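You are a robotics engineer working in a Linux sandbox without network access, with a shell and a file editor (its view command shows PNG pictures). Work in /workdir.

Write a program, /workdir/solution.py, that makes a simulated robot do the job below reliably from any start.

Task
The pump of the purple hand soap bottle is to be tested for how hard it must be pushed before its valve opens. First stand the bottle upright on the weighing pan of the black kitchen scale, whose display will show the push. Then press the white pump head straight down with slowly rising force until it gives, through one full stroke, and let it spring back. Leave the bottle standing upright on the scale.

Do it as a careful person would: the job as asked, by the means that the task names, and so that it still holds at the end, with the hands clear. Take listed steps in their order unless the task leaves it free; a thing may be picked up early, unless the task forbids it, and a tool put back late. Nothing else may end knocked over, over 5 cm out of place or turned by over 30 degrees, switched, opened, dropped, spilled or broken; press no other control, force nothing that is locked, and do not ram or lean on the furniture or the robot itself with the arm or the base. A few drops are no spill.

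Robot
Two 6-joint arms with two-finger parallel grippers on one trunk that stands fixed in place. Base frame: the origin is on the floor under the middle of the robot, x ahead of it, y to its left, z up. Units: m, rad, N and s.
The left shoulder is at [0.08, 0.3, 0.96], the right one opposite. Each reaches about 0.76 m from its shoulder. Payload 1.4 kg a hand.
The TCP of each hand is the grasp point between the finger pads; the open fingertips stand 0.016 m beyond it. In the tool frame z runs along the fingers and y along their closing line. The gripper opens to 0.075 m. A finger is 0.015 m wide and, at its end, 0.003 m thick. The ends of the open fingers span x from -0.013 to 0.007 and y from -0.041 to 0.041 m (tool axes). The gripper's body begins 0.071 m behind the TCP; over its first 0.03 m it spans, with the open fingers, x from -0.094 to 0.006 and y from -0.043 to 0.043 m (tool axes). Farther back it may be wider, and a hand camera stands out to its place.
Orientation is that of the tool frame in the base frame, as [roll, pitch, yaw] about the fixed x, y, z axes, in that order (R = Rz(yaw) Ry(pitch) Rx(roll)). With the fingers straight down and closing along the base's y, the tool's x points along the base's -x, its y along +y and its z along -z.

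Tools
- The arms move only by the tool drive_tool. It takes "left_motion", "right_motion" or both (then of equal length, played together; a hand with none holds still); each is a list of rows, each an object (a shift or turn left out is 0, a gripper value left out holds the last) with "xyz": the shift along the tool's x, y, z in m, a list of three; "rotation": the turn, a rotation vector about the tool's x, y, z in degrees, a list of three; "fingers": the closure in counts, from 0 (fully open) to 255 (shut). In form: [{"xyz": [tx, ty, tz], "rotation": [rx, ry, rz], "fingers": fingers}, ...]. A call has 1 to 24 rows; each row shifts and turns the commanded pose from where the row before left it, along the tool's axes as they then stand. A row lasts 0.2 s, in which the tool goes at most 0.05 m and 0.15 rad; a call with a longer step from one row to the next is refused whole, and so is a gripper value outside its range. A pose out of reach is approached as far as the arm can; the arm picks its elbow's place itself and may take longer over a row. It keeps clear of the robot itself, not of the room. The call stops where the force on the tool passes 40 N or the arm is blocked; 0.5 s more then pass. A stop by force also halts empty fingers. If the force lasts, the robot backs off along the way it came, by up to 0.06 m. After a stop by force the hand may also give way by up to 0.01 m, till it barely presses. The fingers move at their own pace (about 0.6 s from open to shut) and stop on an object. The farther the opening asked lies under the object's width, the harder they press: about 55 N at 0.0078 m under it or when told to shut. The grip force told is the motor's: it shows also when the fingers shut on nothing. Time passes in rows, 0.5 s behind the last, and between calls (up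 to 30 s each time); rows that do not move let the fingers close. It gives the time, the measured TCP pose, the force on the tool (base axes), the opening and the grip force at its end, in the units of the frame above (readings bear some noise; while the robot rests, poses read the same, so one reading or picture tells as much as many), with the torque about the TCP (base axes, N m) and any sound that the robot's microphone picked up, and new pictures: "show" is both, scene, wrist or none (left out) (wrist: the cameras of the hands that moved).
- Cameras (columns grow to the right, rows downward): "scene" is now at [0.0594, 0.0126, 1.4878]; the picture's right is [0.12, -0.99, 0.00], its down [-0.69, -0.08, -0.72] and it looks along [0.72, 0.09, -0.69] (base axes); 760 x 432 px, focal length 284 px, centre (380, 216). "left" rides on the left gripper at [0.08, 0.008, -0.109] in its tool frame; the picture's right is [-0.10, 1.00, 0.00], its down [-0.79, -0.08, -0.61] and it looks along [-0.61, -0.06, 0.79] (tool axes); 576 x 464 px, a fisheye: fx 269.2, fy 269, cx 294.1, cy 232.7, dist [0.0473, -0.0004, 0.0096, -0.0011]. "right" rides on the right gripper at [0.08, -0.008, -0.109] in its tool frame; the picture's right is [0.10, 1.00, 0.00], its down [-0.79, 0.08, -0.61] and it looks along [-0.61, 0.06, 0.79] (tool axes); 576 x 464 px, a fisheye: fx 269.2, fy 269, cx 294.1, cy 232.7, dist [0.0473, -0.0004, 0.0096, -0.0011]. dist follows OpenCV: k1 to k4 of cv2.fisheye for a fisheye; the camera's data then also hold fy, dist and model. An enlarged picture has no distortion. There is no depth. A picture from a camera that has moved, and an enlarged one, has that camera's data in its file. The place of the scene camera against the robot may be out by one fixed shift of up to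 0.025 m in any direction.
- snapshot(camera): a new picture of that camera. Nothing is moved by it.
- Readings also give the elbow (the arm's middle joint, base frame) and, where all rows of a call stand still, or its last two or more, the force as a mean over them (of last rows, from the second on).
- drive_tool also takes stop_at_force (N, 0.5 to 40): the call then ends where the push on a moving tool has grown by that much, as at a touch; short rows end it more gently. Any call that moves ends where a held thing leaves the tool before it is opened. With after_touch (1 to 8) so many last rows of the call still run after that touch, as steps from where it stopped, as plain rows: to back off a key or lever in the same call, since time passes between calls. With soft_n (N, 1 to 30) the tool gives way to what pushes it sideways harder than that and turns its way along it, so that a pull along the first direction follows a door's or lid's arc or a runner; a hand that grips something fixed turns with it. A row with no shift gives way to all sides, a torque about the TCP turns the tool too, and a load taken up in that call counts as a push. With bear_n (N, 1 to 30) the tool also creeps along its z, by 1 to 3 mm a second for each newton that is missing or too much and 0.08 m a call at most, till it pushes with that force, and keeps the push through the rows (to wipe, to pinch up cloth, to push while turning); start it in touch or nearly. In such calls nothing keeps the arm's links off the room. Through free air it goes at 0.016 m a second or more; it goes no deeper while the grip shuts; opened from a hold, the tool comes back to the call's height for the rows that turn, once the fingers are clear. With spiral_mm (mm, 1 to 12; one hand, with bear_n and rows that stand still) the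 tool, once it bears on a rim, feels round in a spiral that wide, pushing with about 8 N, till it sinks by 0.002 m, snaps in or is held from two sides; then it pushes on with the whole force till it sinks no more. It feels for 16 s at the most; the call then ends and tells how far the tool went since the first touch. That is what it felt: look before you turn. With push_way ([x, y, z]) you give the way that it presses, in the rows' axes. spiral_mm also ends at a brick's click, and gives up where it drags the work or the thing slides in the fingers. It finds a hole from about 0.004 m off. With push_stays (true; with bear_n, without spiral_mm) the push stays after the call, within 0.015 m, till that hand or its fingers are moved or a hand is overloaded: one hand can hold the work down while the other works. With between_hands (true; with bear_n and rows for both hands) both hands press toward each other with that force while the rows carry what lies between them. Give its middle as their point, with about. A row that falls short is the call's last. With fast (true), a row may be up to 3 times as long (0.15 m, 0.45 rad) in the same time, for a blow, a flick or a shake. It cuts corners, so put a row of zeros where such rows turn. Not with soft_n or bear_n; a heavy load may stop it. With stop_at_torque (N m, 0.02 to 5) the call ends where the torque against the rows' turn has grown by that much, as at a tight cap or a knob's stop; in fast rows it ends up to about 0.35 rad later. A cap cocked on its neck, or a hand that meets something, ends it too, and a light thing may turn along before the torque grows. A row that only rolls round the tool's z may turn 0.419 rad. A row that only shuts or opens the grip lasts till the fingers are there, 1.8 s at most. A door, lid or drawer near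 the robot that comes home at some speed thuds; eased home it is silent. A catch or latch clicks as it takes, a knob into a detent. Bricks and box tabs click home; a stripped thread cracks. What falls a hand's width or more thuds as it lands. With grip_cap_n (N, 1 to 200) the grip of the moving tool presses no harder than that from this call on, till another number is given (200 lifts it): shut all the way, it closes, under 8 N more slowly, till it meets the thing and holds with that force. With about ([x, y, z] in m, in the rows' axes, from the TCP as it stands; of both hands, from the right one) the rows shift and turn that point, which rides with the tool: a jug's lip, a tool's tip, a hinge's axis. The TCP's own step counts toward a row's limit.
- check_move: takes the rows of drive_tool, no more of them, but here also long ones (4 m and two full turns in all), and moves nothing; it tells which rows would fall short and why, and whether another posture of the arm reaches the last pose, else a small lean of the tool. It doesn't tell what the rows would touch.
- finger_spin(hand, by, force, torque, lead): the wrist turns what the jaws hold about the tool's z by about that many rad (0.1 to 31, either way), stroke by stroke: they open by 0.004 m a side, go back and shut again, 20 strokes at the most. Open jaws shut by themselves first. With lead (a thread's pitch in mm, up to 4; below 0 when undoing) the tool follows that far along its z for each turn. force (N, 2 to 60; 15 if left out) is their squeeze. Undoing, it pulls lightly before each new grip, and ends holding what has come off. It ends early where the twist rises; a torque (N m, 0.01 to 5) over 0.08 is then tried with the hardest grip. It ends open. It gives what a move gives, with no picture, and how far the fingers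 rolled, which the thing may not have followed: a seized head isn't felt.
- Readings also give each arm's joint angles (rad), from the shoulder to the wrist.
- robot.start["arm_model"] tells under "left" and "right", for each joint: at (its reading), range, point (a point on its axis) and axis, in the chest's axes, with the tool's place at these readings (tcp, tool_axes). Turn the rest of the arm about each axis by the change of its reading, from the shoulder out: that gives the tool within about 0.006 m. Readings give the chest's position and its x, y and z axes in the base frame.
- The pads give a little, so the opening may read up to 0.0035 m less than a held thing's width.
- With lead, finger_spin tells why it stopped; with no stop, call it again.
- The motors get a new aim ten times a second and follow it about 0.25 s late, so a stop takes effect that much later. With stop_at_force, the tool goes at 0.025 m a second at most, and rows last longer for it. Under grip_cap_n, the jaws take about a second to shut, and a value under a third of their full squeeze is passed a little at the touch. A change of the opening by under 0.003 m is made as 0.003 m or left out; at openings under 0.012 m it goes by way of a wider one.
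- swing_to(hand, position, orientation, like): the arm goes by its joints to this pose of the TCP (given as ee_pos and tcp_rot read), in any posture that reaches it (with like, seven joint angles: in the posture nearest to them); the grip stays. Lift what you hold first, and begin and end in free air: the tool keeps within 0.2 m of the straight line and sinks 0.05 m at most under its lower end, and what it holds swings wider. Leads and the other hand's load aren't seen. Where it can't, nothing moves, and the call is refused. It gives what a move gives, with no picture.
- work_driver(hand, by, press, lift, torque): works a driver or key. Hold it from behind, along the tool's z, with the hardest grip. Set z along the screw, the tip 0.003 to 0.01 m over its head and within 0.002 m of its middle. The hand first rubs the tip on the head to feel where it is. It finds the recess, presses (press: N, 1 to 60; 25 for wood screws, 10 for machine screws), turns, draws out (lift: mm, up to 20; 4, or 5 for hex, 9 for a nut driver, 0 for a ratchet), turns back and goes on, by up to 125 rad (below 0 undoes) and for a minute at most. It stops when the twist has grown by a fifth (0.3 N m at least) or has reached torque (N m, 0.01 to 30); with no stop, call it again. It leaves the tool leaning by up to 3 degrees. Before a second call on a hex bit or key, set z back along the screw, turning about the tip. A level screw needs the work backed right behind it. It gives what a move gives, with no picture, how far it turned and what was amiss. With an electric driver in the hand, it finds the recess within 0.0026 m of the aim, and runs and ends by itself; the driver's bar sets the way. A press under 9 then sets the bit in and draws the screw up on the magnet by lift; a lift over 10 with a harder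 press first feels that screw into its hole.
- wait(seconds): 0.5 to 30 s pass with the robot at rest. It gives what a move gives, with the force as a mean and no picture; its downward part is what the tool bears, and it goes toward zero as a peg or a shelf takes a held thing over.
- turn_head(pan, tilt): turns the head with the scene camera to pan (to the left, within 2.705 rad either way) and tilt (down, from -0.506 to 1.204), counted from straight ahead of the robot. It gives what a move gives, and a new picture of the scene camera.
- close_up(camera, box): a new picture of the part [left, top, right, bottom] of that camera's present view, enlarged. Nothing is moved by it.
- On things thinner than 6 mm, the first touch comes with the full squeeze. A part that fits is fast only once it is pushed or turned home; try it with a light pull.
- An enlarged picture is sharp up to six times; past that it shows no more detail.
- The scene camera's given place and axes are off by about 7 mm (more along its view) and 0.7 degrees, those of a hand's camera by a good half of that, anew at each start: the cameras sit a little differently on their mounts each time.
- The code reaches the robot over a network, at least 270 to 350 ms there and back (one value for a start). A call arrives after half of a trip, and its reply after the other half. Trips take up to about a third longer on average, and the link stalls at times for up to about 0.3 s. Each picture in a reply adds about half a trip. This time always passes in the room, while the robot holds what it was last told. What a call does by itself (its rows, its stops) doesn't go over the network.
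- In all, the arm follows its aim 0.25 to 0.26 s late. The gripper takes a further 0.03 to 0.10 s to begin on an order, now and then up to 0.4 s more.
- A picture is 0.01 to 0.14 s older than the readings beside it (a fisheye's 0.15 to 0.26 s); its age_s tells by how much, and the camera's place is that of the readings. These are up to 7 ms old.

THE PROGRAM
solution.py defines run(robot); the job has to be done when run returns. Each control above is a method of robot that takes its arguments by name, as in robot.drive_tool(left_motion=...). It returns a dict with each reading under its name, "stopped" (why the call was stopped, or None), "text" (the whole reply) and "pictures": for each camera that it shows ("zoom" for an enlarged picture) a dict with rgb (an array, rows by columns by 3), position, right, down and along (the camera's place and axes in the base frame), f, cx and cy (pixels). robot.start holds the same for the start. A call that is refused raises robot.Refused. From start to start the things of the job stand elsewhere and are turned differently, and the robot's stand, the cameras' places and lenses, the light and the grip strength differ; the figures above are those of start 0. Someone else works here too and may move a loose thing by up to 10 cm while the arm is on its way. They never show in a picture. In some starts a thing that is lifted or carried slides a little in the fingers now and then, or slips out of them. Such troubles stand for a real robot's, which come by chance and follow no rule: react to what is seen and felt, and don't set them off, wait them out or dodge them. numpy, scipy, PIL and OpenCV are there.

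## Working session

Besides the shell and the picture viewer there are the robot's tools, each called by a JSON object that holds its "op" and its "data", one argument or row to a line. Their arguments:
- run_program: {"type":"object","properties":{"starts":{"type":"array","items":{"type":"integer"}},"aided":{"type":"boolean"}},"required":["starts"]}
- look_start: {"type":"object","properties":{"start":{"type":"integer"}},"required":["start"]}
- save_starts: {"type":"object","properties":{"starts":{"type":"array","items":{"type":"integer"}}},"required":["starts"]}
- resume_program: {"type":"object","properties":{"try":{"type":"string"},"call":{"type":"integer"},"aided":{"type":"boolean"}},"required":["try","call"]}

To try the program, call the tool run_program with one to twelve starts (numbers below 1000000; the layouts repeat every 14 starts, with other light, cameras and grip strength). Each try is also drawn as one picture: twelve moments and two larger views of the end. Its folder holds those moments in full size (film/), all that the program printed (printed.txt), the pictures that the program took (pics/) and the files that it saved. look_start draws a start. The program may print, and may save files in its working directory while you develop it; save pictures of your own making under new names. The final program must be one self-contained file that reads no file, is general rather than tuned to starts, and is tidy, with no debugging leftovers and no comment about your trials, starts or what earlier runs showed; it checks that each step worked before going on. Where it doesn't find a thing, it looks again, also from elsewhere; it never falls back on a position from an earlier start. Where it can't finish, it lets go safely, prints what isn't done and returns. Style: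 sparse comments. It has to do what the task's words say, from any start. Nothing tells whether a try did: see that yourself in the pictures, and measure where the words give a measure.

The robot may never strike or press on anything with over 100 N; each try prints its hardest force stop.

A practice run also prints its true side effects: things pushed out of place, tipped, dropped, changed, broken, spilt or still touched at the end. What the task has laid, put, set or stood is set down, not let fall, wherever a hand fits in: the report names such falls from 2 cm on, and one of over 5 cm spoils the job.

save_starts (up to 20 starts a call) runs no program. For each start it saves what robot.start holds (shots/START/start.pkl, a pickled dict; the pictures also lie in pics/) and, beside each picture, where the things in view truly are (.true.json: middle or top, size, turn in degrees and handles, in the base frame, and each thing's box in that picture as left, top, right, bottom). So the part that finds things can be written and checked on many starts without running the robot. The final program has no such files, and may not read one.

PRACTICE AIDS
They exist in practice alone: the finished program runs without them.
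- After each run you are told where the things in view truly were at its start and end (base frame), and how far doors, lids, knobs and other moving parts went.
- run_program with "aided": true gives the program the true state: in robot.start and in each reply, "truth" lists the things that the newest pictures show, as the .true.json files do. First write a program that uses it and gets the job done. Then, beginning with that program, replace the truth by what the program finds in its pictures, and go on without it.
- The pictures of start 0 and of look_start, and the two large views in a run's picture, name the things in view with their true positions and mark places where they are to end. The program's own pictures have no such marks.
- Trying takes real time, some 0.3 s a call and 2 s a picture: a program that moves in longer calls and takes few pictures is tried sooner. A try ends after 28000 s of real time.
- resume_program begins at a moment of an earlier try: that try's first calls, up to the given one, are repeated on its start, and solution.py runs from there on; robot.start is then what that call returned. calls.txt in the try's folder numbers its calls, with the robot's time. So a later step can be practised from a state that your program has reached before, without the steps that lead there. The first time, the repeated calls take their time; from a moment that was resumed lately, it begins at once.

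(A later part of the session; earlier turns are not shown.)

View /workdir/dev/m.png

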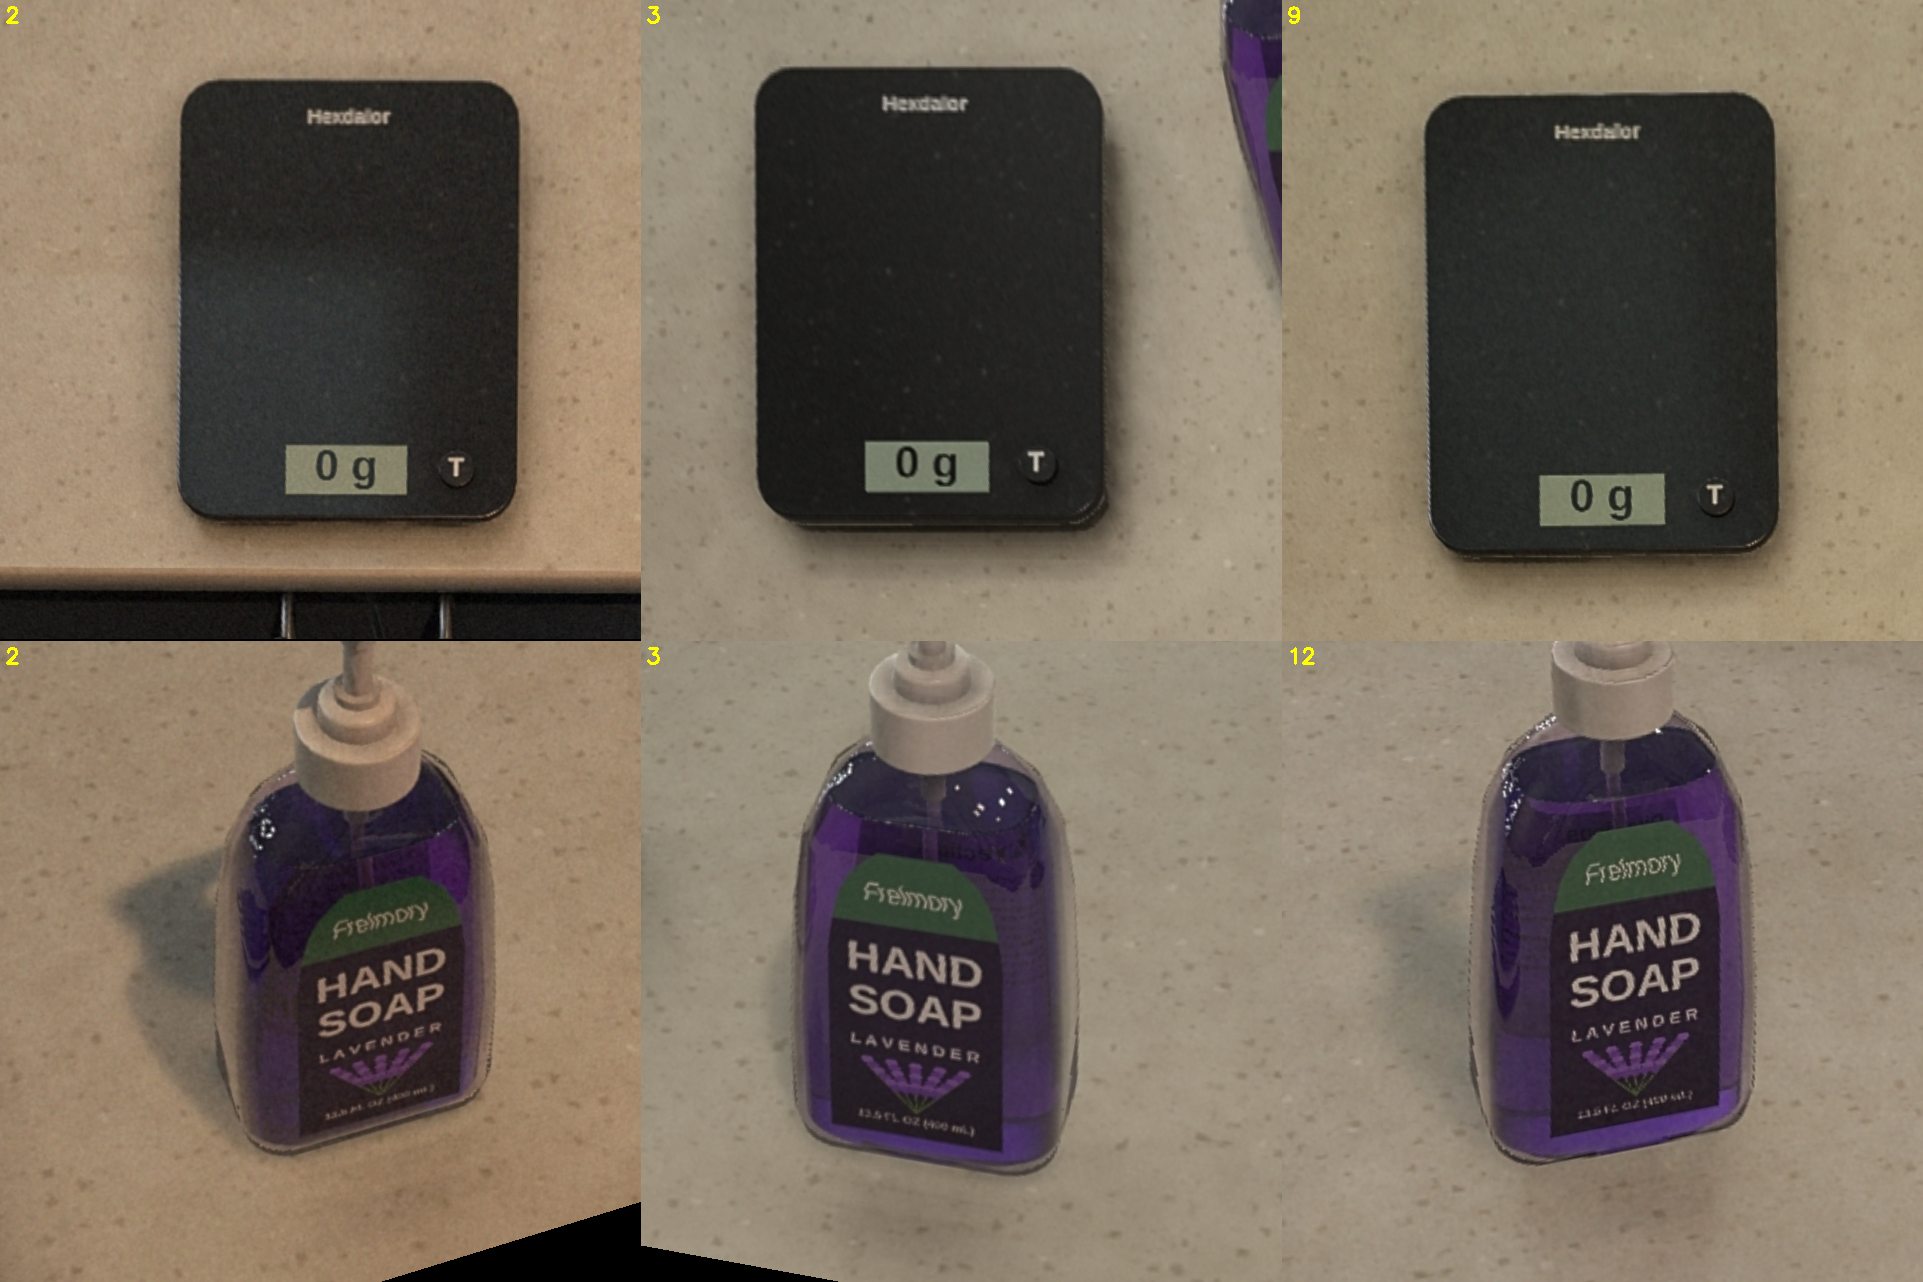

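```bash
cd /workdir; ls; ls dev dev/parts runs; cat dev/mk.sh; cat dev/parts/a_head.py dev/parts/b_vision.py
```

```text
dev
pics
runs
shots
solution.py
start0
dev:
base.py
dbg.py
ds.py
e1.py
e2.py
e3.py
e4.py
e5.py
e6.py
fits.pkl
k1.py
kin.py
m.png
m2.png
mk.sh
mont.py
o_far.png
o_lz.png
o_mid.png
o_near.png
o_pump.png
o_wz.png
ov.py
parts
rs.py
s0.png
s1.png
s2.png
sheet.py
v1.py
v2.py
v3.py
v4.py
v5.py
v6.py
v7.py
vlib.py

dev/parts:
a_head.py
b_vision.py
c_arm.py
d_hand.py

runs:
002_start0
003_start0
004_start0
005_start1
005_start2
006_start10
006_start11
006_start12
006_start13
006_start14
006_start3
006_start4
006_start5
006_start6
006_start7
006_start8
006_start9
007_start10
008_start10
009_start10
010_start10
011_start10
012_start10
013_start10
014_start10
015_start10
016_start10
#!/bin/bash
cd /workdir; cat "$@" > solution.py
"""Stand the soap bottle on the kitchen scale, then press its pump through one slow stroke."""
import cv2
import numpy as np
from scipy.optimize import minimize
from scipy.spatial.transform import Rotation

UP = np.array([0.0, 0.0, 1.0])


class Trouble(Exception):
    """A step that could not be done."""


def unit(v):
    return v / np.maximum(np.linalg.norm(v, axis=-1, keepdims=True), 1e-12)


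def turn(rotvec):
    return Rotation.from_rotvec(rotvec).as_matrix()


def rotvec(matrix):
    return Rotation.from_matrix(matrix).as_rotvec()


def heading(v):
    return np.arctan2(v[1], v[0])


def facing(yaw, pitch=0.0):
    """Tool axes with the fingers toward yaw, closing level, dipped by pitch."""
    z = np.array([np.cos(yaw) * np.cos(pitch), np.sin(yaw) * np.cos(pitch), -np.sin(pitch)])
    y = np.array([-np.sin(yaw), np.cos(yaw), 0.0])
    return np.c_[np.cross(y, z), y, z]


class View:
    """A picture with the place and the lens of its camera."""

    def __init__(self, rgb, origin, axes, focal, centre, dist=None):
        self.rgb, self.origin, self.axes = rgb, np.array(origin), np.array(axes)
        self.focal, self.centre, self.dist = np.array(focal), np.array(centre), dist

    @classmethod
    def of(cls, picture):
        return cls(picture["rgb"], picture["position"], [picture[k] for k in ("right", "down", "along")],
                   (picture["f"], picture.get("fy", picture["f"])), (picture["cx"], picture["cy"]),
                   picture["dist"] if picture.get("model") == "fisheye" else None)

    def bent(self, angle):
        return angle * np.polyval(np.r_[self.dist[::-1], 1.0], angle ** 2)

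    def project(self, points):
        d = (points - self.origin) @ self.axes.T
        if self.dist is None:
            return self.centre + self.focal * d[..., :2] / np.maximum(d[..., 2:], 1e-4)
        angle = np.arctan2(np.linalg.norm(d[..., :2], axis=-1, keepdims=True), d[..., 2:])
        return self.centre + self.focal * unit(d[..., :2]) * self.bent(angle)

    def rays(self, pixels):
        d = (pixels - self.centre) / self.focal
        if self.dist is None:
            return unit(np.concatenate([d, np.ones_like(d[..., :1])], -1)) @ self.axes
        angles = np.linspace(0, 1.6, 200)
        angle = np.interp(np.linalg.norm(d, axis=-1, keepdims=True), self.bent(angles), angles)
        return np.concatenate([unit(d) * np.sin(angle), np.cos(angle)], -1) @ self.axes

    def on_level(self, pixels, height):
        rays = self.rays(pixels)
        return self.origin + rays * (height - self.origin[2]) / rays[..., 2:]

    def pixel_size(self, point):
        return np.linalg.norm(point - self.origin) / self.focal[0]

    def resampled(self, point, half, step, axes=None):
        """The surroundings of a point as an upright camera sees them, in pixels of that size."""
        if axes is None:
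            along = unit(point - self.origin)
            right = unit(np.cross(along, UP))
            axes = np.array([right, np.cross(along, right), along])
        d, count = axes @ (point - self.origin), int(half / step)
        new = View(None, self.origin, axes, (d[2] / step,) * 2, count - d[:2] / step)
        grid = np.dstack(np.meshgrid(*[np.arange(2.0 * count + 1)] * 2))
        source = self.project(self.origin + new.rays(grid)).astype(np.float32)
        shrink = np.linalg.norm(source[count, count + 1] - source[count, count])
        rgb = cv2.GaussianBlur(self.rgb.astype(np.float32), (0, 0), max(0.45 * shrink, 0.3))
        new.rgb = cv2.remap(rgb, source, None, cv2.INTER_LINEAR, borderValue=(np.nan,) * 3)
        return new

    def edges(self, blur):
        """Gradients of brightness and hue in units of their noise: rows, columns, channel, direction."""
        red, green, blue = np.moveaxis(np.log(self.rgb + 12.0), 2, 0)
        bands = cv2.GaussianBlur(np.dstack([red + green + blue, red - green, blue - green]), (0, 0), blur)
        grad = np.stack(np.gradient(bands, axis=(1, 0)), -1)
        noise = np.nanpercentile(np.linalg.norm(grad, axis=-1), 35, axis=(0, 1))
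        return np.nan_to_num(grad / (noise[:, None] + 1e-4)).astype(np.float32)


def sample(image, pixels):
    image = image.reshape(*image.shape[:2], -1)
    return np.stack([cv2.remap(np.ascontiguousarray(image[..., k]), pixels.astype(np.float32), None, cv2.INTER_LINEAR)
                     for k in range(image.shape[2])], -1)


def orientations(view, blur=1.0):
    """For each pixel, the doubled angle of its edge, as long as the edge is clear."""
    gx, gy = np.moveaxis(view.edges(0.8), -1, 0)
    field = np.dstack([(gx * gx - gy * gy).sum(2), 2 * (gx * gy).sum(2)])
    return cv2.GaussianBlur(field / ((gx * gx + gy * gy).sum(2)[..., None] + 30.0), (0, 0), blur)


def doubled(normals):
    return np.stack([normals[..., 0] ** 2 - normals[..., 1] ** 2, 2 * normals[..., 0] * normals[..., 1]], -1)


def drum(radius, low, high):
    angles = np.arange(24) * np.pi / 12
    return np.array([[radius * np.cos(a), radius * np.sin(a), z] for z in (low, high) for a in angles])


class Pose:
    """Where a thing stands, and how well its outline agrees with a picture."""

    def __init__(self, pos, rot, stroke=0.0, score=0.0):
        self.pos, self.rot, self.stroke, self.score = pos, rot, stroke, score

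    def stepped(self, step):
        return Pose(self.pos + step[:3], turn(step[3:6]) @ self.rot, self.stroke + step[6])

    def carry(self, points):
        """Model points (x, y, z, share of the stroke) in the base frame."""
        return self.pos + (points[..., :3] - self.stroke * points[..., 3:4] * UP) @ self.rot.T


class Shape:
    """A thing made of convex parts, to be found by its outline."""

    def __init__(self, fixed, sliding=(), spacing=0.001, floor=-np.inf):
        self.parts = [np.c_[part, np.full(len(part), share)]
                      for share, parts in enumerate((fixed, sliding)) for part in parts]
        self.spacing, self.floor = spacing, floor

    def outline(self, view, pose):
        """Points of the outline in the model, with their pixels and outward normals."""
        hulls = []
        for part in self.parts:
            pixels = view.project(pose.carry(part))
            order = cv2.convexHull(pixels.astype(np.float32), returnPoints=False)[:, 0]
            order = np.r_[order, order[0]]
            sides = np.diff(pixels[order], axis=0)
            hulls.append((part[order], pixels[order], unit(sides[:, ::-1] * [1, -1]), np.linalg.norm(sides, axis=1)))
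        found = []
        for own, (corners, pixels, normals, lengths) in enumerate(hulls):
            ends = np.r_[0, np.cumsum(lengths)]
            marks = np.arange(0.5, ends[-1], self.spacing / view.pixel_size(pose.pos))
            points = np.array([np.interp(marks, ends, column) for column in corners.T]).T
            seen = view.project(pose.carry(points))
            free = points[:, 2] > self.floor
            for other, (_, rim, outward, _) in enumerate(hulls):
                if other != own:
                    free &= (seen @ outward.T - (rim[:-1] * outward).sum(1)).max(1) > 0.3
            found.append((points[free], seen[free], normals[np.searchsorted(ends, marks) - 1][free]))
        return [np.concatenate(column) for column in zip(*found)]

    def agreement(self, view, field, pose):
        _, pixels, normals = self.outline(view, pose)
        return float((sample(field, pixels[None])[0] * doubled(normals)).sum(1).mean())

    def search(self, view, field, pose):
        """Slides the outline over the picture and gives the best place."""
        _, pixels, normals = self.outline(view, pose)
        corner = np.floor(pixels.min(0))
        cols, rows = np.round(pixels - corner).astype(int).T
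        template = np.zeros((rows.max() + 1, cols.max() + 1, 2), np.float32)
        np.add.at(template, (rows, cols), doubled(normals) / len(normals))
        _, score, _, at = cv2.minMaxLoc(cv2.matchTemplate(field, template, cv2.TM_CCORR))
        shift = (at - corner) * ((pose.pos - view.origin) @ view.axes[2]) / view.focal
        return Pose(pose.pos + shift @ view.axes[:2], pose.rot, pose.stroke, score)

    def refine(self, view, grad, pose, slack, reaches=(6, 4, 3, 2, 2)):
        """Draws the outline onto the nearest edges; slack is how far each unknown may give."""
        total = np.zeros(7)
        for reach in reaches:
            points, pixels, normals = self.outline(view, pose)
            offsets = np.arange(-reach - 1, reach + 1.01, 0.25)
            lines = pixels[:, None] + offsets[:, None] * normals[:, None]
            across = sample(grad, lines).reshape(len(points), -1, 3, 2) @ normals[:, None, :, None]
            strength = np.linalg.norm(across[..., 0], axis=-1)
            peaks = (strength >= np.roll(strength, 1, 1)) & (strength > np.roll(strength, -1, 1))
            peaks[:, [0, -1]] = False
            best = (peaks * np.sqrt(strength) * np.exp(-(offsets / reach) ** 2)).argmax(1)
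            power = (peaks * strength)[np.arange(len(best)), best] ** 2
            miss, clear = offsets[best], power / (power + 16.0)
            jac = np.array([((view.project(pose.stepped(1e-5 * e).carry(points)) - pixels) * normals).sum(1) / 1e-5
                            for e in np.eye(7)]).T
            step = np.zeros(7)
            for _ in range(5):
                weight = 0.3 * clear / (1 + ((miss - jac @ step) / (0.3 * reach)) ** 2)
                step = np.linalg.solve(jac.T @ (weight[:, None] * jac) + np.diag(slack ** -2.0),
                                       jac.T @ (weight * miss) - total / slack ** 2)
            pose, total = pose.stepped(step), total + step
        pose.score = float((clear * np.exp(-(miss - jac @ step) ** 2)).mean())
        return pose


def pump_shapes():
    """The pump about the middle of its collar, nozzle along x: its round parts, and all of it."""
    neck = [np.r_[drum(0.0175, -0.010, 0.009), drum(0.0168, 0.009, 0.0098)],
            np.r_[drum(0.0105, 0.009, 0.016), drum(0.0098, 0.016, 0.0168)],
            drum(0.0065, 0.016, 0.0207), drum(0.0039, 0.020, 0.0386)]
    socket = drum(0.0053, 0.0386, 0.0496)
    ball = 0.0032 * unit(np.mgrid[-1:2, -1:2, -1:2].reshape(3, -1).T)
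    head = np.concatenate([ball + [x, side * y, 0.0518] for side in (1, -1)
                           for x, y in ((-0.0086, 0.0059), (0.0033, 0.0067), (0.0332, 0.0009))])
    tube = np.r_[drum(0.0022, 0, 0)[:, ::-1] + [0, 0, 0.0464], drum(0.0022, 0, 0)[:, ::-1] + [0.0354, 0, 0.0472]]
    spout = np.r_[drum(0.0026, 0, 0) + [0.0348, 0, 0.0431], drum(0.0026, 0, 0) + [0.0328, 0, 0.0472]]
    return Shape(neck, [socket], floor=-0.0099), Shape(neck, [socket, head, tube, spout], floor=-0.0099)


def finger_shape(opening):
    """The ends of the fingers in the tool frame."""
    parts = []
    for side in (1, -1):
        cuts = [np.array([[0.007, inner, z], [0.007, outer, z], [back, inner, z]]) + [0, opening / 2, 0]
                for z, inner, outer, back in ((0.016, 0, 0.0008, -0.0071), (-0.0126, 0, 0.006, -0.0282),
                                              (-0.030, 0.001, 0.0132, -0.0425))]
        parts += [np.r_[cuts[k], cuts[k + 1]] * [1, side, 1] for k in (0, 1)]
    return Shape(parts, floor=-0.025)


NECK, PUMP = pump_shapes()


def best(poses):
    return max(poses, key=lambda pose: pose.score)


def fit_pump(view, pose, stroke_slack=1e-6):
    """Refines a pose that is right to a millimetre or two."""
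    close = view.resampled(pose.pos + 0.02 * pose.rot[:, 2], 0.06, 0.0003)
    slack = np.array([0.02, 0.02, 0.02, 0.06, 0.06, 0.2, stroke_slack])
    return PUMP.refine(close, close.edges(1.1), pose, slack, (8, 6, 4, 3, 2, 2))


def search_pump(view, guess, half, steps=4):
    """Looks for the upright pump within half of a guess, at several ranges and leans."""
    wide = view.resampled(guess + 0.02 * UP, half + 0.045, 0.0007)
    field = orientations(wide)
    pose = best(NECK.search(wide, field, Pose(view.origin + (guess - view.origin) * scale, turn(wide.axes[2] * lean)))
                for scale in np.exp(0.06 * np.arange(-steps, steps + 1)) for lean in 0.07 * np.arange(1 - steps, steps))
    close = view.resampled(pose.pos + 0.02 * UP, 0.06, 0.00035)
    pose = NECK.refine(close, close.edges(1.0), pose, np.array([0.02, 0.02, 0.02, 0.08, 0.08, 0.01, 1e-6]))
    field = orientations(close, 2.0)
    turned = [Pose(pose.pos, pose.rot @ turn(UP * angle)) for angle in np.arange(0, 2 * np.pi, 0.14)]
    return fit_pump(view, max(turned, key=lambda pose: PUMP.agreement(close, field, pose)))


def search_fingers(view, opening):
    """Where a view, given in the tool frame, shows the tool's own origin."""
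    shape = finger_shape(opening)
    close = view.resampled(np.array([0, 0, -0.005]), 0.085, 0.0005, view.axes)
    field = orientations(close, 1.5)
    pose = best(shape.search(close, field, Pose(view.origin * share, np.eye(3))) for share in 0.015 * np.arange(-6, 7))
    return shape.refine(close, close.edges(1.0), pose, np.array([0.005, 0.005, 0.005, 1e-6, 1e-6, 1e-6, 1e-6]))
```

```bash
cd /workdir; cat dev/parts/c_arm.py dev/parts/d_hand.py; cat dev/dbg.py dev/e5.py dev/rs.py
```

```text
class Arm:
    """One arm, commanded by its joints, which act as springs with dry friction."""

    STIFFNESS = np.array([80.0, 80.0, 80.0, 10.0, 10.0, 10.0])
    FRICTION = np.array([0.005, 0.010, 0.010, 0.007, 0.005, 0.005])

    def __init__(self, robot, hand):
        self.robot, self.hand = robot, hand
        model = robot.start["arm_model"][hand]
        used = np.linalg.norm(model["axis"], axis=1) > 0.5
        chest = np.array(robot.start["chest position"])
        self.home = np.array(model["at"])[used]
        self.limits = np.array(model["range"])[used]
        self.points = np.array(model["point"])[used] + chest
        self.axes = unit(np.array(model["axis"])[used])
        self.home_tcp = np.array(model["tcp"]) + chest
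        self.home_tool = turn(rotvec(np.array(model["tool_axes"]).T))
        self.shoulder = self.points[0]
        self.q = self.home
        self.read(robot.start)
        self.sent = self.q.copy()
        self.lift = 0.0
        self.way = np.zeros(6)
        self.lag = {1: self.FRICTION.copy(), -1: -self.FRICTION}

    def forward(self, q):
        rot, shift, points, axes = np.eye(3), np.zeros(3), [], []
        for point, axis, step in zip(self.points, self.axes, turn(self.axes * (q - self.home)[:, None])):
            points.append(rot @ point + shift)
            axes.append(rot @ axis)
            shift = shift + rot @ (point - step @ point)
            rot = rot @ step
        tcp = rot @ self.home_tcp + shift
        return tcp, rot @ self.home_tool, np.vstack([np.cross(axes, tcp - points).T, np.transpose(axes)])

    def inverse(self, pos, rot, q, margin=0.0):
        weight = np.array([1, 1, 1, 0.3, 0.3, 0.3])
        for _ in range(60):
            tcp, tool, jac = self.forward(q)
            miss = weight * np.r_[pos - tcp, rotvec(rot @ tool.T)]
            if np.linalg.norm(miss) < 2e-5:
                break
            jac = weight[:, None] * jac
            step = jac.T @ np.linalg.solve(jac @ jac.T + 5e-5 * np.eye(6), miss)
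            step *= min(1.0, 0.3 / max(np.abs(step).max(), 1e-9))
            q = np.clip(q + step, self.limits[:, 0] + margin, self.limits[:, 1] - margin)
        return q, np.linalg.norm(miss)

    def solve(self, pos, rot, q=None):
        q, miss = self.inverse(pos, rot, self.q if q is None else q, 0.01)
        if miss > 0.001:
            raise Trouble(f"the {self.hand} arm does not reach {np.round(pos, 3)}")
        return q

    def read(self, reply):
        self.reply = reply
        self.pos = np.array(reply[self.hand + "_ee_pos"])
        self.rot = Rotation.from_euler("xyz", reply[self.hand + "_tcp_rot"]).as_matrix()
        self.width = reply[self.hand + "_gripper_width"]
        self.q = self.inverse(self.pos, self.rot, self.q)[0]

    def span(self, point):
        return np.linalg.norm((point - self.shoulder)[:2])

    def toward(self, point, pitch=0.0):
        return facing(heading(point - self.shoulder), pitch)

    def wind(self, q, lift):
        """The joints' deflection that makes the tool push upward with that force."""
        return self.forward(q)[2][2] * lift / self.STIFFNESS

    def send(self, commands, **options):
        """Plays the commanded joint angles, a row for each."""
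        pos, rot, _ = self.forward(self.sent)
        rows, ends = [], []
        for goal in commands:
            begin = ends[-1] if ends else self.sent
            new_pos, new_rot, _ = self.forward(goal)
            parts = int(max(np.linalg.norm(new_pos - pos) / 0.044,
                            np.linalg.norm(rotvec(rot.T @ new_rot)) / 0.135)) + 1
            for k in range(1, parts + 1):
                ends.append(begin + (goal - begin) * k / parts)
                new_pos, new_rot, _ = self.forward(ends[-1])
                rows.append({"xyz": (rot.T @ (new_pos - pos)).tolist(),
                             "rotation": np.degrees(rotvec(rot.T @ new_rot)).tolist()})
                pos, rot = new_pos, new_rot
        for k in range(0, len(rows), 24):
            self.read(self.robot.drive_tool(**{self.hand + "_motion": rows[k:k + 24]}, **options))
            if self.reply["stopped"] or "out of reach" in self.reply["text"]:
                self.sent, self.lift = self.q.copy(), 0.0
                raise Trouble(f"the {self.hand} arm was stopped: {self.reply['stopped'] or 'out of reach'}")
        self.sent = ends[-1]

    def follow(self, path, learn=0.5, **options):
        """Runs through these joint angles, leading each joint by its friction."""
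        begin = last = self.q
        lead = self.sent - self.q - self.wind(self.q, self.lift)
        commands = []
        for q in path:
            moves = np.abs(q - last) > 0.0015
            self.way = np.where(moves, np.sign(q - last), self.way)
            last = np.where(moves, q, last)
            lead = np.where(moves, np.where(self.way > 0, self.lag[1], self.lag[-1]), lead)
            commands.append(q + self.wind(q, self.lift) + lead)
        self.send(commands, **options)
        miss = np.clip(path[-1] - self.q, -0.012, 0.012)
        for way in (1, -1):
            self.lag[way] += learn * miss * ((self.way == way) & (last != begin))

    def shares(self, rows):
        """Eased shares of a move, one for each row."""
        t = np.arange(1, rows + 1) / rows
        return t - 0.7 * np.sin(2 * np.pi * t) / (2 * np.pi)

    def move(self, pos, rot=None, speed=0.08, **options):
        """Moves the tool along a straight line."""
        rot = self.rot if rot is None else rot
        spin = rotvec(self.rot.T @ rot)
        length = max(np.linalg.norm(pos - self.pos), 0.2 * np.linalg.norm(spin))
        path = [self.q]
        for s in self.shares(int(length / (0.2 * speed)) + 2):
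            path.append(self.solve(self.pos + s * (pos - self.pos), self.rot @ turn(s * spin), path[-1]))
        self.follow(path[1:], **options)

    def swing(self, pos, rot, **options):
        """Moves the joints evenly to a pose."""
        goal = self.solve(pos, rot)
        length = max(np.linalg.norm(pos - self.pos) / 0.025, np.abs(goal - self.q).max() / 0.09)
        self.follow([self.q + s * (goal - self.q) for s in self.shares(int(length) + 2)], **options)

    def place(self, pos, rot, speed=0.08, within=0.002):
        """Moves, then trims what the friction left over."""
        self.move(pos, rot, speed)
        for _ in range(3):
            if np.linalg.norm(pos - self.pos) < within:
                break
            self.move(pos, rot, speed, learn=0.8)

    def grip(self, fingers, **options):
        self.read(self.robot.drive_tool(**{self.hand + "_motion": [{"fingers": fingers}]}, **options))

    def bear(self, lift, rows):
        """Brings the upward push of the tool evenly to that force."""
        change = self.wind(self.q, lift - self.lift)
        self.lift = lift
        self.send([self.sent + change * k / rows for k in range(1, rows + 1)])


class Hand(Arm):
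    """An arm with its camera, and what the pictures tell about the errors of both."""

    def __init__(self, robot, hand):
        super().__init__(robot, hand)
        self.lens = View.of(robot.start["pictures"][hand])
        self.lens.origin, self.lens.axes = (self.lens.origin - self.pos) @ self.rot, self.lens.axes @ self.rot
        self.offset = np.zeros(3)
        self.tilt = np.eye(3)

    def level(self, point, pitch=0.0):
        """The orientation to command for fingers that truly point level at a place."""
        return self.tilt @ self.toward(point, pitch)

    def park(self):
        side = np.sign(self.shoulder[1])
        if self.pos[2] < 1.02:
            self.move(np.r_[self.pos[:2], 1.025], speed=0.12)
        rot = facing(side * 0.45)
        self.swing(np.r_[(self.shoulder + 0.27 * rot[:, 2])[:2], 1.14], rot)

    def calibrate(self):
        """Measures the camera's place against the open fingers."""
        self.lens.rgb = self.robot.snapshot(camera=self.hand)["pictures"][self.hand]["rgb"]
        fingers = search_fingers(self.lens, self.width)
        self.offset = fingers.pos
        return fingers.score > 0.5

    def corrected(self, picture):
        view = View.of(picture)
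        view.origin = self.pos + (view.origin - self.rot @ self.offset - self.pos) @ self.tilt
        view.axes = view.axes @ self.tilt
        return view

    def close_up(self, point, half):
        local = (self.tilt @ (point - self.pos)) @ self.rot + self.offset
        return self.corrected(enlarge(self.robot, self.hand, self.lens, local, half))

    def learn_tilt(self, pump):
        """Takes the pump's axis as the true vertical; gives the pump as it then stands."""
        lean = turn(np.cross(UP, pump.rot[:, 2]))
        self.tilt = self.tilt @ lean
        return Pose(self.pos + (pump.pos - self.pos) @ lean, lean.T @ pump.rot, pump.stroke, pump.score)


def enlarge(robot, camera, view, point, half):
    size = np.array(view.rgb.shape[1::-1])
    reach = np.clip(half / view.pixel_size(point), 20, size[1] // 2 - 1)
    middle = np.clip(view.project(point), reach, size - reach)
    box = np.r_[middle - reach, middle + reach].astype(int).tolist()
    return robot.close_up(camera=camera, box=box)["pictures"]["zoom"]


import pickle
np.set_printoptions(precision=4,suppress=True,linewidth=200)
def proj(cam,P):
    d=np.atleast_2d(P)-cam['position']
    x,y,z=d@cam['right'],d@cam['down'],d@cam['along']
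    if cam.get('model')=='fisheye':
        r=np.hypot(x,y)+1e-12; t=np.arctan2(r,z); k=cam['dist']
        s=t*(1+k[0]*t**2+k[1]*t**4+k[2]*t**6+k[3]*t**8)/r
        return np.c_[cam['cx']+cam['f']*x*s,cam['cy']+cam['fy']*y*s]
    return np.c_[cam['cx']+cam['f']*x/z,cam['cy']+cam['f']*y/z]
SAVED={}
def keep(name,o): SAVED[name]=o
def flush(): pickle.dump(SAVED,open('saved.pkl','wb'))
def zoom(robot,cam,P,half,name,camera='scene'):
    u,v=proj(cam,P)[0]; h,w=cam['rgb'].shape[:2]
    o=robot.close_up(camera=camera,box=[int(max(u-half,0)),int(max(v-half,0)),int(min(u+half,w)),int(min(v+half,h))])
    keep(name,o); return o
def truth(o,name):
    for t in o.get('truth',[]):
        if t['name']==name: return t
def tell(o):
    b=truth(o,'hand soap bottle'); p=truth(o,'soap pump'); c=truth(o,'soap pump collar')
    print('     TRUE',b and (b['centre'],b['yaw'],b['tilt']),p and (p['handles'],p['now']),c and c['yaw'])
def say(A,tag,goal=None):
    print(f"{tag:7s} {A.hand[0]} t={A.reply['t']:.1f} p={A.pos} e={((A.pos-goal)*1000).round(1) if goal is not None else ''} pitch={-np.degrees(np.arcsin(A.rot[2,2])):.1f} dq={((A.sent-A.q-A.wind(A.q,A.lift))*1000).round()} L={A.lift:.1f} F={A.reply[A.hand+'_contact_force']} w={A.width}")
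LOG=open('log.txt','w')
def log(*a): print(*a,file=LOG,flush=True)
def say(A,tag,goal=None):
    o=A.reply; b=truth(o,'hand soap bottle'); p=truth(o,'soap pump')
    log(f"{tag:7s} {A.hand[0]} t={o['t']:.1f} p={A.pos} e={((A.pos-goal)*1000).round(1) if goal is not None else ''} pitch={-np.degrees(np.arcsin(A.rot[2,2])):.1f} dq={((A.sent-A.q-A.wind(A.q,A.lift))*1000).round()} L={A.lift:.1f} F={o[A.hand+'_contact_force']} w={A.width}",'|',b and (b['centre'],b['yaw'],b['tilt']),p and p['now'])
def run(robot):
  try:
    st=robot.start
    b=np.array(truth(st,'hand soap bottle')['centre']); b[2]=0.914+0.159; pan=np.array(truth(st,'kitchen scale pan')['top'])
    arms=[Hand(robot,'left'),Hand(robot,'right')]
    for A in arms: A.park()
    cam=robot.turn_head(pan=0.0,tilt=0.8)['pictures']['scene']
    A=arms[0]; log(A.calibrate(),A.offset)
    g=b.copy()
    A.swing(g-0.18*A.toward(g)[:,2],A.level(g))
    for back in (0.18,0.10,0.05,0.025,0.0):
        A.place(g-back*A.toward(g)[:,2],A.level(g))
        v=A.close_up(g+0.02*UP,0.1 if back>0.15 else 0.06); p=search_pump(v,g,0.06 if back>0.15 else 0.02)
        p=A.learn_tilt(p); g=p.pos; log('look',back,p.pos,round(p.score,2),np.degrees(rotvec(A.tilt)).round(1)); say(A,'app',g)
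    A.place(g,A.level(g)); say(A,'at',g)
    A.grip(255,grip_cap_n=40); say(A,'grip',g)
    v=A.close_up(g+0.02*UP,0.06); p=fit_pump(v,p); log('held',p.pos-A.pos,p.score)
    A.bear(4.6,5); say(A,'bear',g)
    A.place(g+0.04*UP,A.level(g)); say(A,'up',g+0.04*UP)
    t=g+np.r_[(pan-b)[:2],0.018]
    A.place(t+0.022*UP,A.level(t)); say(A,'over',t+0.022*UP)
    v=A.close_up(A.pos+0.02*UP,0.06); p=search_pump(v,A.pos,0.02,2); log('held',p.pos-A.pos,p.score,p.rot[:,2])
    A.place(t+0.003*UP,A.level(t),speed=0.03); say(A,'low',t)
    for L in (3,1.5,0): A.bear(L,3); say(A,'down',t)
    A.grip(0); say(A,'open',t)
    v=A.close_up(A.pos+0.02*UP,0.06); p=search_pump(v,A.pos,0.02,2); log('stood',p.pos-A.pos,p.score,p.rot[:,2]); g=p.pos
    z=A.toward(g)[:,2]
    A.move(g-0.075*z,A.level(g)); A.place(g-0.075*z+0.08*UP,A.level(g)); A.grip(255)
    for back,dz in ((0.05,0.08),(0.008,0.075),(0.008,0.066)):
        A.place(g-back*z+dz*UP,A.level(g,0.1))
        v=A.close_up(g+0.025*UP,0.06); p=search_pump(v,g,0.02,2); g=p.pos; log('look',p.pos,round(p.score,2),p.rot[:,2]); say(A,'pre',g)
    zoom(robot,cam,pan-[0.09,0,0],45,'s0')
    for L in range(2,31,2):
        A.bear(-L,5); say(A,'press',g)
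        v=A.close_up(g+0.025*UP,0.06); p=fit_pump(v,p,0.01); log('   see',((p.pos-g)*1000).round(1),round(p.score,2),p.rot[:,2],round(p.stroke*1000,1))
        zoom(robot,cam,pan-[0.09,0,0],45,f's{L}')
        if truth(A.reply,'soap pump')['now']>0.0122: break
    while A.lift<0:
        A.bear(min(0,A.lift+4),5); say(A,'rel',g)
    A.move(A.pos+0.02*UP); say(A,'off',g)
    A.move(A.pos-0.1*z); say(A,'off',g)
  finally: flush()
LOG=open('log.txt','w')
def log(*a): print(*a,file=LOG,flush=True)
def say(A,tag,goal=None):
    o=A.reply; b=truth(o,'hand soap bottle'); p=truth(o,'soap pump'); cp,cr,_=A.forward(A.sent)
    log(f"{tag:7s} {A.hand[0]} t={o['t']:.1f} p={A.pos} cmd={((cp-A.pos)*1000).round()} {np.degrees(np.linalg.norm(rotvec(cr@A.rot.T))):.1f} pitch={-np.degrees(np.arcsin(A.rot[2,2])):.1f} dq={((A.sent-A.q)*1000).round()} L={A.lift:.1f} F={o[A.hand+'_contact_force']}",'|',b and (b['centre'],b['tilt']),p and p['now'])
def revive(robot,start,hand,dq):
    now=robot.start
    robot.start=pickle.load(open(f'/workdir/runs/006_start{start}/saved.pkl','rb'))['start']
    A=Hand(robot,hand); A.q=np.array(A.home); A.read(robot.wait(seconds=0.5))
    for _ in range(3): A.read(A.reply)
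    A.sent=A.q+np.array(dq)/1000
    return A
```

```bash
cd /workdir; cat dev/ds.py dev/vlib.py dev/v6.py; cat dev/e6.py; ls runs/006_start3 runs/006_start3/pics
```

```text
import pickle, glob, cv2, numpy as np
def load():
    D={}
    for d in sorted(glob.glob('runs/005_*')+glob.glob('runs/006_*')):
        D[int(d.split('start')[1])]=pickle.load(open(d+'/saved.pkl','rb'))
    return dict(sorted(D.items()))
def tile(ims,cols,size=None,out='dev/m.png'):
    if size: ims=[cv2.resize(i,size,interpolation=cv2.INTER_AREA) for i in ims]
    while len(ims)%cols: ims.append(ims[0]*0)
    cv2.imwrite(out,np.vstack([np.hstack(ims[i:i+cols]) for i in range(0,len(ims),cols)]))
def bgr(cam,label=None):
    im=cam['rgb'][:,:,::-1].copy()
    if label: cv2.putText(im,label,(5,30),0,1,(0,255,255),2)
    return im
import sys; sys.path.insert(0,'dev')
exec(open('dev/parts/a_head.py').read()); exec(open('dev/parts/b_vision.py').read())
from ds import load, tile, bgr
np.set_printoptions(precision=4,suppress=True,linewidth=200)
def truth(o,name):
    for t in o.get('truth',[]):
        if t['name']==name: return t
def draw(view,shape,pose,label='',up=2,gain=True):
    im=np.nan_to_num(view.rgb)
    if gain: im=im*min(3,150/np.percentile(im,80))
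    im=cv2.resize(np.clip(im,0,255).astype(np.uint8)[:,:,::-1],None,fx=up,fy=up,interpolation=cv2.INTER_CUBIC)
    if pose is not None:
        _,px,n=shape.outline(view,pose)
        for p in (px+0.5)*up-0.5: cv2.circle(im,tuple(np.round(p*16).astype(int)),12,(0,255,0),-1,cv2.LINE_AA,4)
    cv2.putText(im,label,(5,22),0,0.7,(0,255,255),2)
    return im
exec(open('dev/vlib.py').read())
D=load()
P=dict(zt=16,xb=7,it=0,ot=2.5,xt=-6,z1=2,o1=5,x1=-12,i1=0,o2=20,x2=-30,i2=1)
keys=['ot','xt','z1','o1','x1','o2','x2','zt']
def parts(P,w):
    p={k:v/1000 for k,v in P.items()}; out=[]
    secs=[(p['zt'],p['it'],p['ot'],p['xt']),(p['z1'],p['i1'],p['o1'],p['x1']),(-0.03,p['i2'],p['o2'],p['x2'])]
    for s in (1,-1):
        rings=[np.array([[p['xb'],s*(w/2+i),z],[p['xb'],s*(w/2+o),z],[x,s*(w/2+i),z]]) for z,i,o,x in secs]
        out+=[np.r_[rings[0],rings[1]],np.r_[rings[1],rings[2]]]
    return out
def build(P,w):
    n=parts(P,w); sh=Shape(n,floor=-0.025)
    for k in keys:
        Q=dict(P); Q[k]+=0.01
        sh.parts=[np.c_[a,(c-a[:,:3])/0.01] for a,c in zip(sh.parts,parts(Q,w))]
    return sh
data=[]
for s,d in D.items():
  for h in ('left','right'):
    st=d['start']; R=Rotation.from_euler('xyz',st[h+'_tcp_rot']).as_matrix(); c=View.of(st['pictures'][h])
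    origin=R.T@(c.origin-st[h+'_ee_pos']); axes=c.axes@R
    if s<4: print(s,h,origin,axes[2],c.focal,c.centre)
    views=[]
    for k,w in (('s20',0.075),('p04',0.0)):
        if h+'_'+k not in d: continue
        v=View.of(d[h+'_'+k]['pictures'][h]); v.origin,v.axes=origin,axes
        v=v.resampled(np.array([0,0,-0.005]),0.085,0.0005,axes); views.append((v,v.edges(1.0),w))
    v=views[0][0]; f=orientations(v,1.5); sh=build(P,0.075)
    pose=max((sh.search(v,f,Pose(-origin*q,np.eye(3))) for q in np.arange(-4,5)*0.015),key=lambda p:p.score)
    data.append([s,h,views,pose.pos,origin])
for it in range(12):
    H=np.zeros((len(keys),)*2); g=np.zeros(len(keys)); sc=[]
    for item in data:
        s,h,views,pos,origin=item; reach=5 if it<5 else 2; pose=Pose(pos,np.eye(3))
        Js,Ks,ms,ws=[np.eye(3)/0.003],[np.zeros((3,len(keys)))],[-pos/0.003],[np.ones(3)]
        for view,grad,wd in views:
            points,pixels,normals=build(P,wd).outline(view,pose)
            offsets=np.arange(-reach-1,reach+1.01,0.25)
            lines=pixels[:,None]+offsets[:,None]*normals[:,None]
            across=sample(grad,lines).reshape(len(points),-1,3,2)@normals[:,None,:,None]
            st=np.linalg.norm(across[...,0],axis=-1)
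            peaks=(st>=np.roll(st,1,1))&(st>np.roll(st,-1,1)); peaks[:,[0,-1]]=False
            best=(peaks*np.sqrt(st)*np.exp(-(offsets/reach)**2)).argmax(1)
            power=(peaks*st)[np.arange(len(best)),best]**2; miss,clear=offsets[best],power/(power+16)
            Js.append(np.array([((view.project(pose.stepped(1e-5*e).carry(points))-pixels)*normals).sum(1)/1e-5 for e in np.eye(7)[:3]]).T)
            Ks.append(np.array([((view.project(pose.carry(points)+0.01*points[:,4+3*i:7+3*i])-pixels)*normals).sum(1)/0.01 for i in range(len(keys))]).T)
            ms.append(miss); ws.append(clear/(1+(miss/(0.3*reach))**2)); sc.append((clear*np.exp(-miss**2)).mean())
        J,K,miss,w=map(np.concatenate,(Js,Ks,ms,ws))
        A=np.linalg.inv(J.T@(w[:,None]*J)); B=J.T@(w[:,None]*K); a=J.T@(w*miss)
        H+=K.T@(w[:,None]*K)-B.T@A@B; g+=K.T@(w*miss)-B.T@A@a
        item.append((A,B,a))
    reg=np.ones(len(keys))*2.; reg[-1]=1e6
    dk=np.linalg.solve(H+np.diag(reg),g)
    for item in data:
        A,B,a=item.pop(); item[3]=item[3]+A@(a-B@dk)
    for k,d in zip(keys,dk): P[k]+=d
    e=np.array([i[3] for i in data])*1000
    print(it,round(np.mean(sc),3),e.mean(0).round(2),e.std(0).round(2))
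print({k:round(float(v),2) for k,v in P.items()})
print(e.round(1).T)
tile([draw(v,build(P,w),Pose(i[3],np.eye(3)),f'{i[0]} {i[1]}') for i in data[3::9] for v,g,w in i[2]],3,size=(640,640))
def run(robot):
  try:
    A=revive(robot,10,'left',[2,10,5,-7,4,-1]); say(A,'go'); A.offset=np.array([0.0016,-0.0032,-0.0026])
    g=np.array([0.6205,0.2675,1.088])
    for yaw,back in ((-48,0.008),(-38,0.008),(-25,0.008),(-3,-0.02),(-3,0.008)):
        A.move(A.pos+0.015*UP)
        R=facing(np.radians(yaw),0.05); z=facing(np.radians(yaw))[:,2]
        A.place(g-back*z+0.075*UP,R); A.place(g-back*z+0.066*UP,R)
        log('yaw',yaw,A.q,A.forward(A.q)[2][2])
        try:
          for L in [5]+list(np.arange(6,24,0.75)):
            A.bear(-L,5 if L==5 else 1); cp,cr,_=A.forward(A.sent)
            log(f"L={L:.1f} off={np.linalg.norm(cp-A.pos)*1000:.0f} rv={np.degrees(rotvec(A.rot.T@cr)).round(1)} tilt={np.degrees(np.arccos(cr[:,2]@A.rot[:,2])):.1f} dq={((A.sent-A.q)*1000).round()} F={A.reply['left_contact_force']} T={A.reply['left_wrist_torque']} s={truth(A.reply,'soap pump')['now']}")
          A.bear(0,10)
        except Trouble as e:
            log(e); A.read(robot.drive_tool(left_motion=[{"xyz":(A.rot.T@UP*0.01).tolist()}]*3)); A.sent=A.q+np.array([0,-5,5,-5,0,0])/1000
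  finally: flush()
runs/006_start3:
calls.txt
film
film.png
pics
printed.txt
saved.pkl
solution.py

runs/006_start3/pics:
000_left.json
000_left.png
000_right.json
000_right.png
000_scene.json
000_scene.png
005_scene.json
005_scene.png
006_zoom.json
006_zoom.png
007_zoom.json
007_zoom.png
011_left.json
011_left.png
012_zoom.json
012_zoom.png
014_left.json
014_left.png
015_zoom.json
015_zoom.png
019_left.json
019_left.png
020_zoom.json
020_zoom.png
025_left.json
025_left.png
026_zoom.json
026_zoom.png
028_left.json
028_left.png
029_zoom.json
029_zoom.png
039_right.json
039_right.png
040_zoom.json
040_zoom.png
043_right.json
043_right.png
044_zoom.json
044_zoom.png
046_right.json
046_right.png
047_zoom.json
047_zoom.png
055_right.json
055_right.png
056_zoom.json
056_zoom.png
062_right.json
062_right.png
063_zoom.json
063_zoom.png
```

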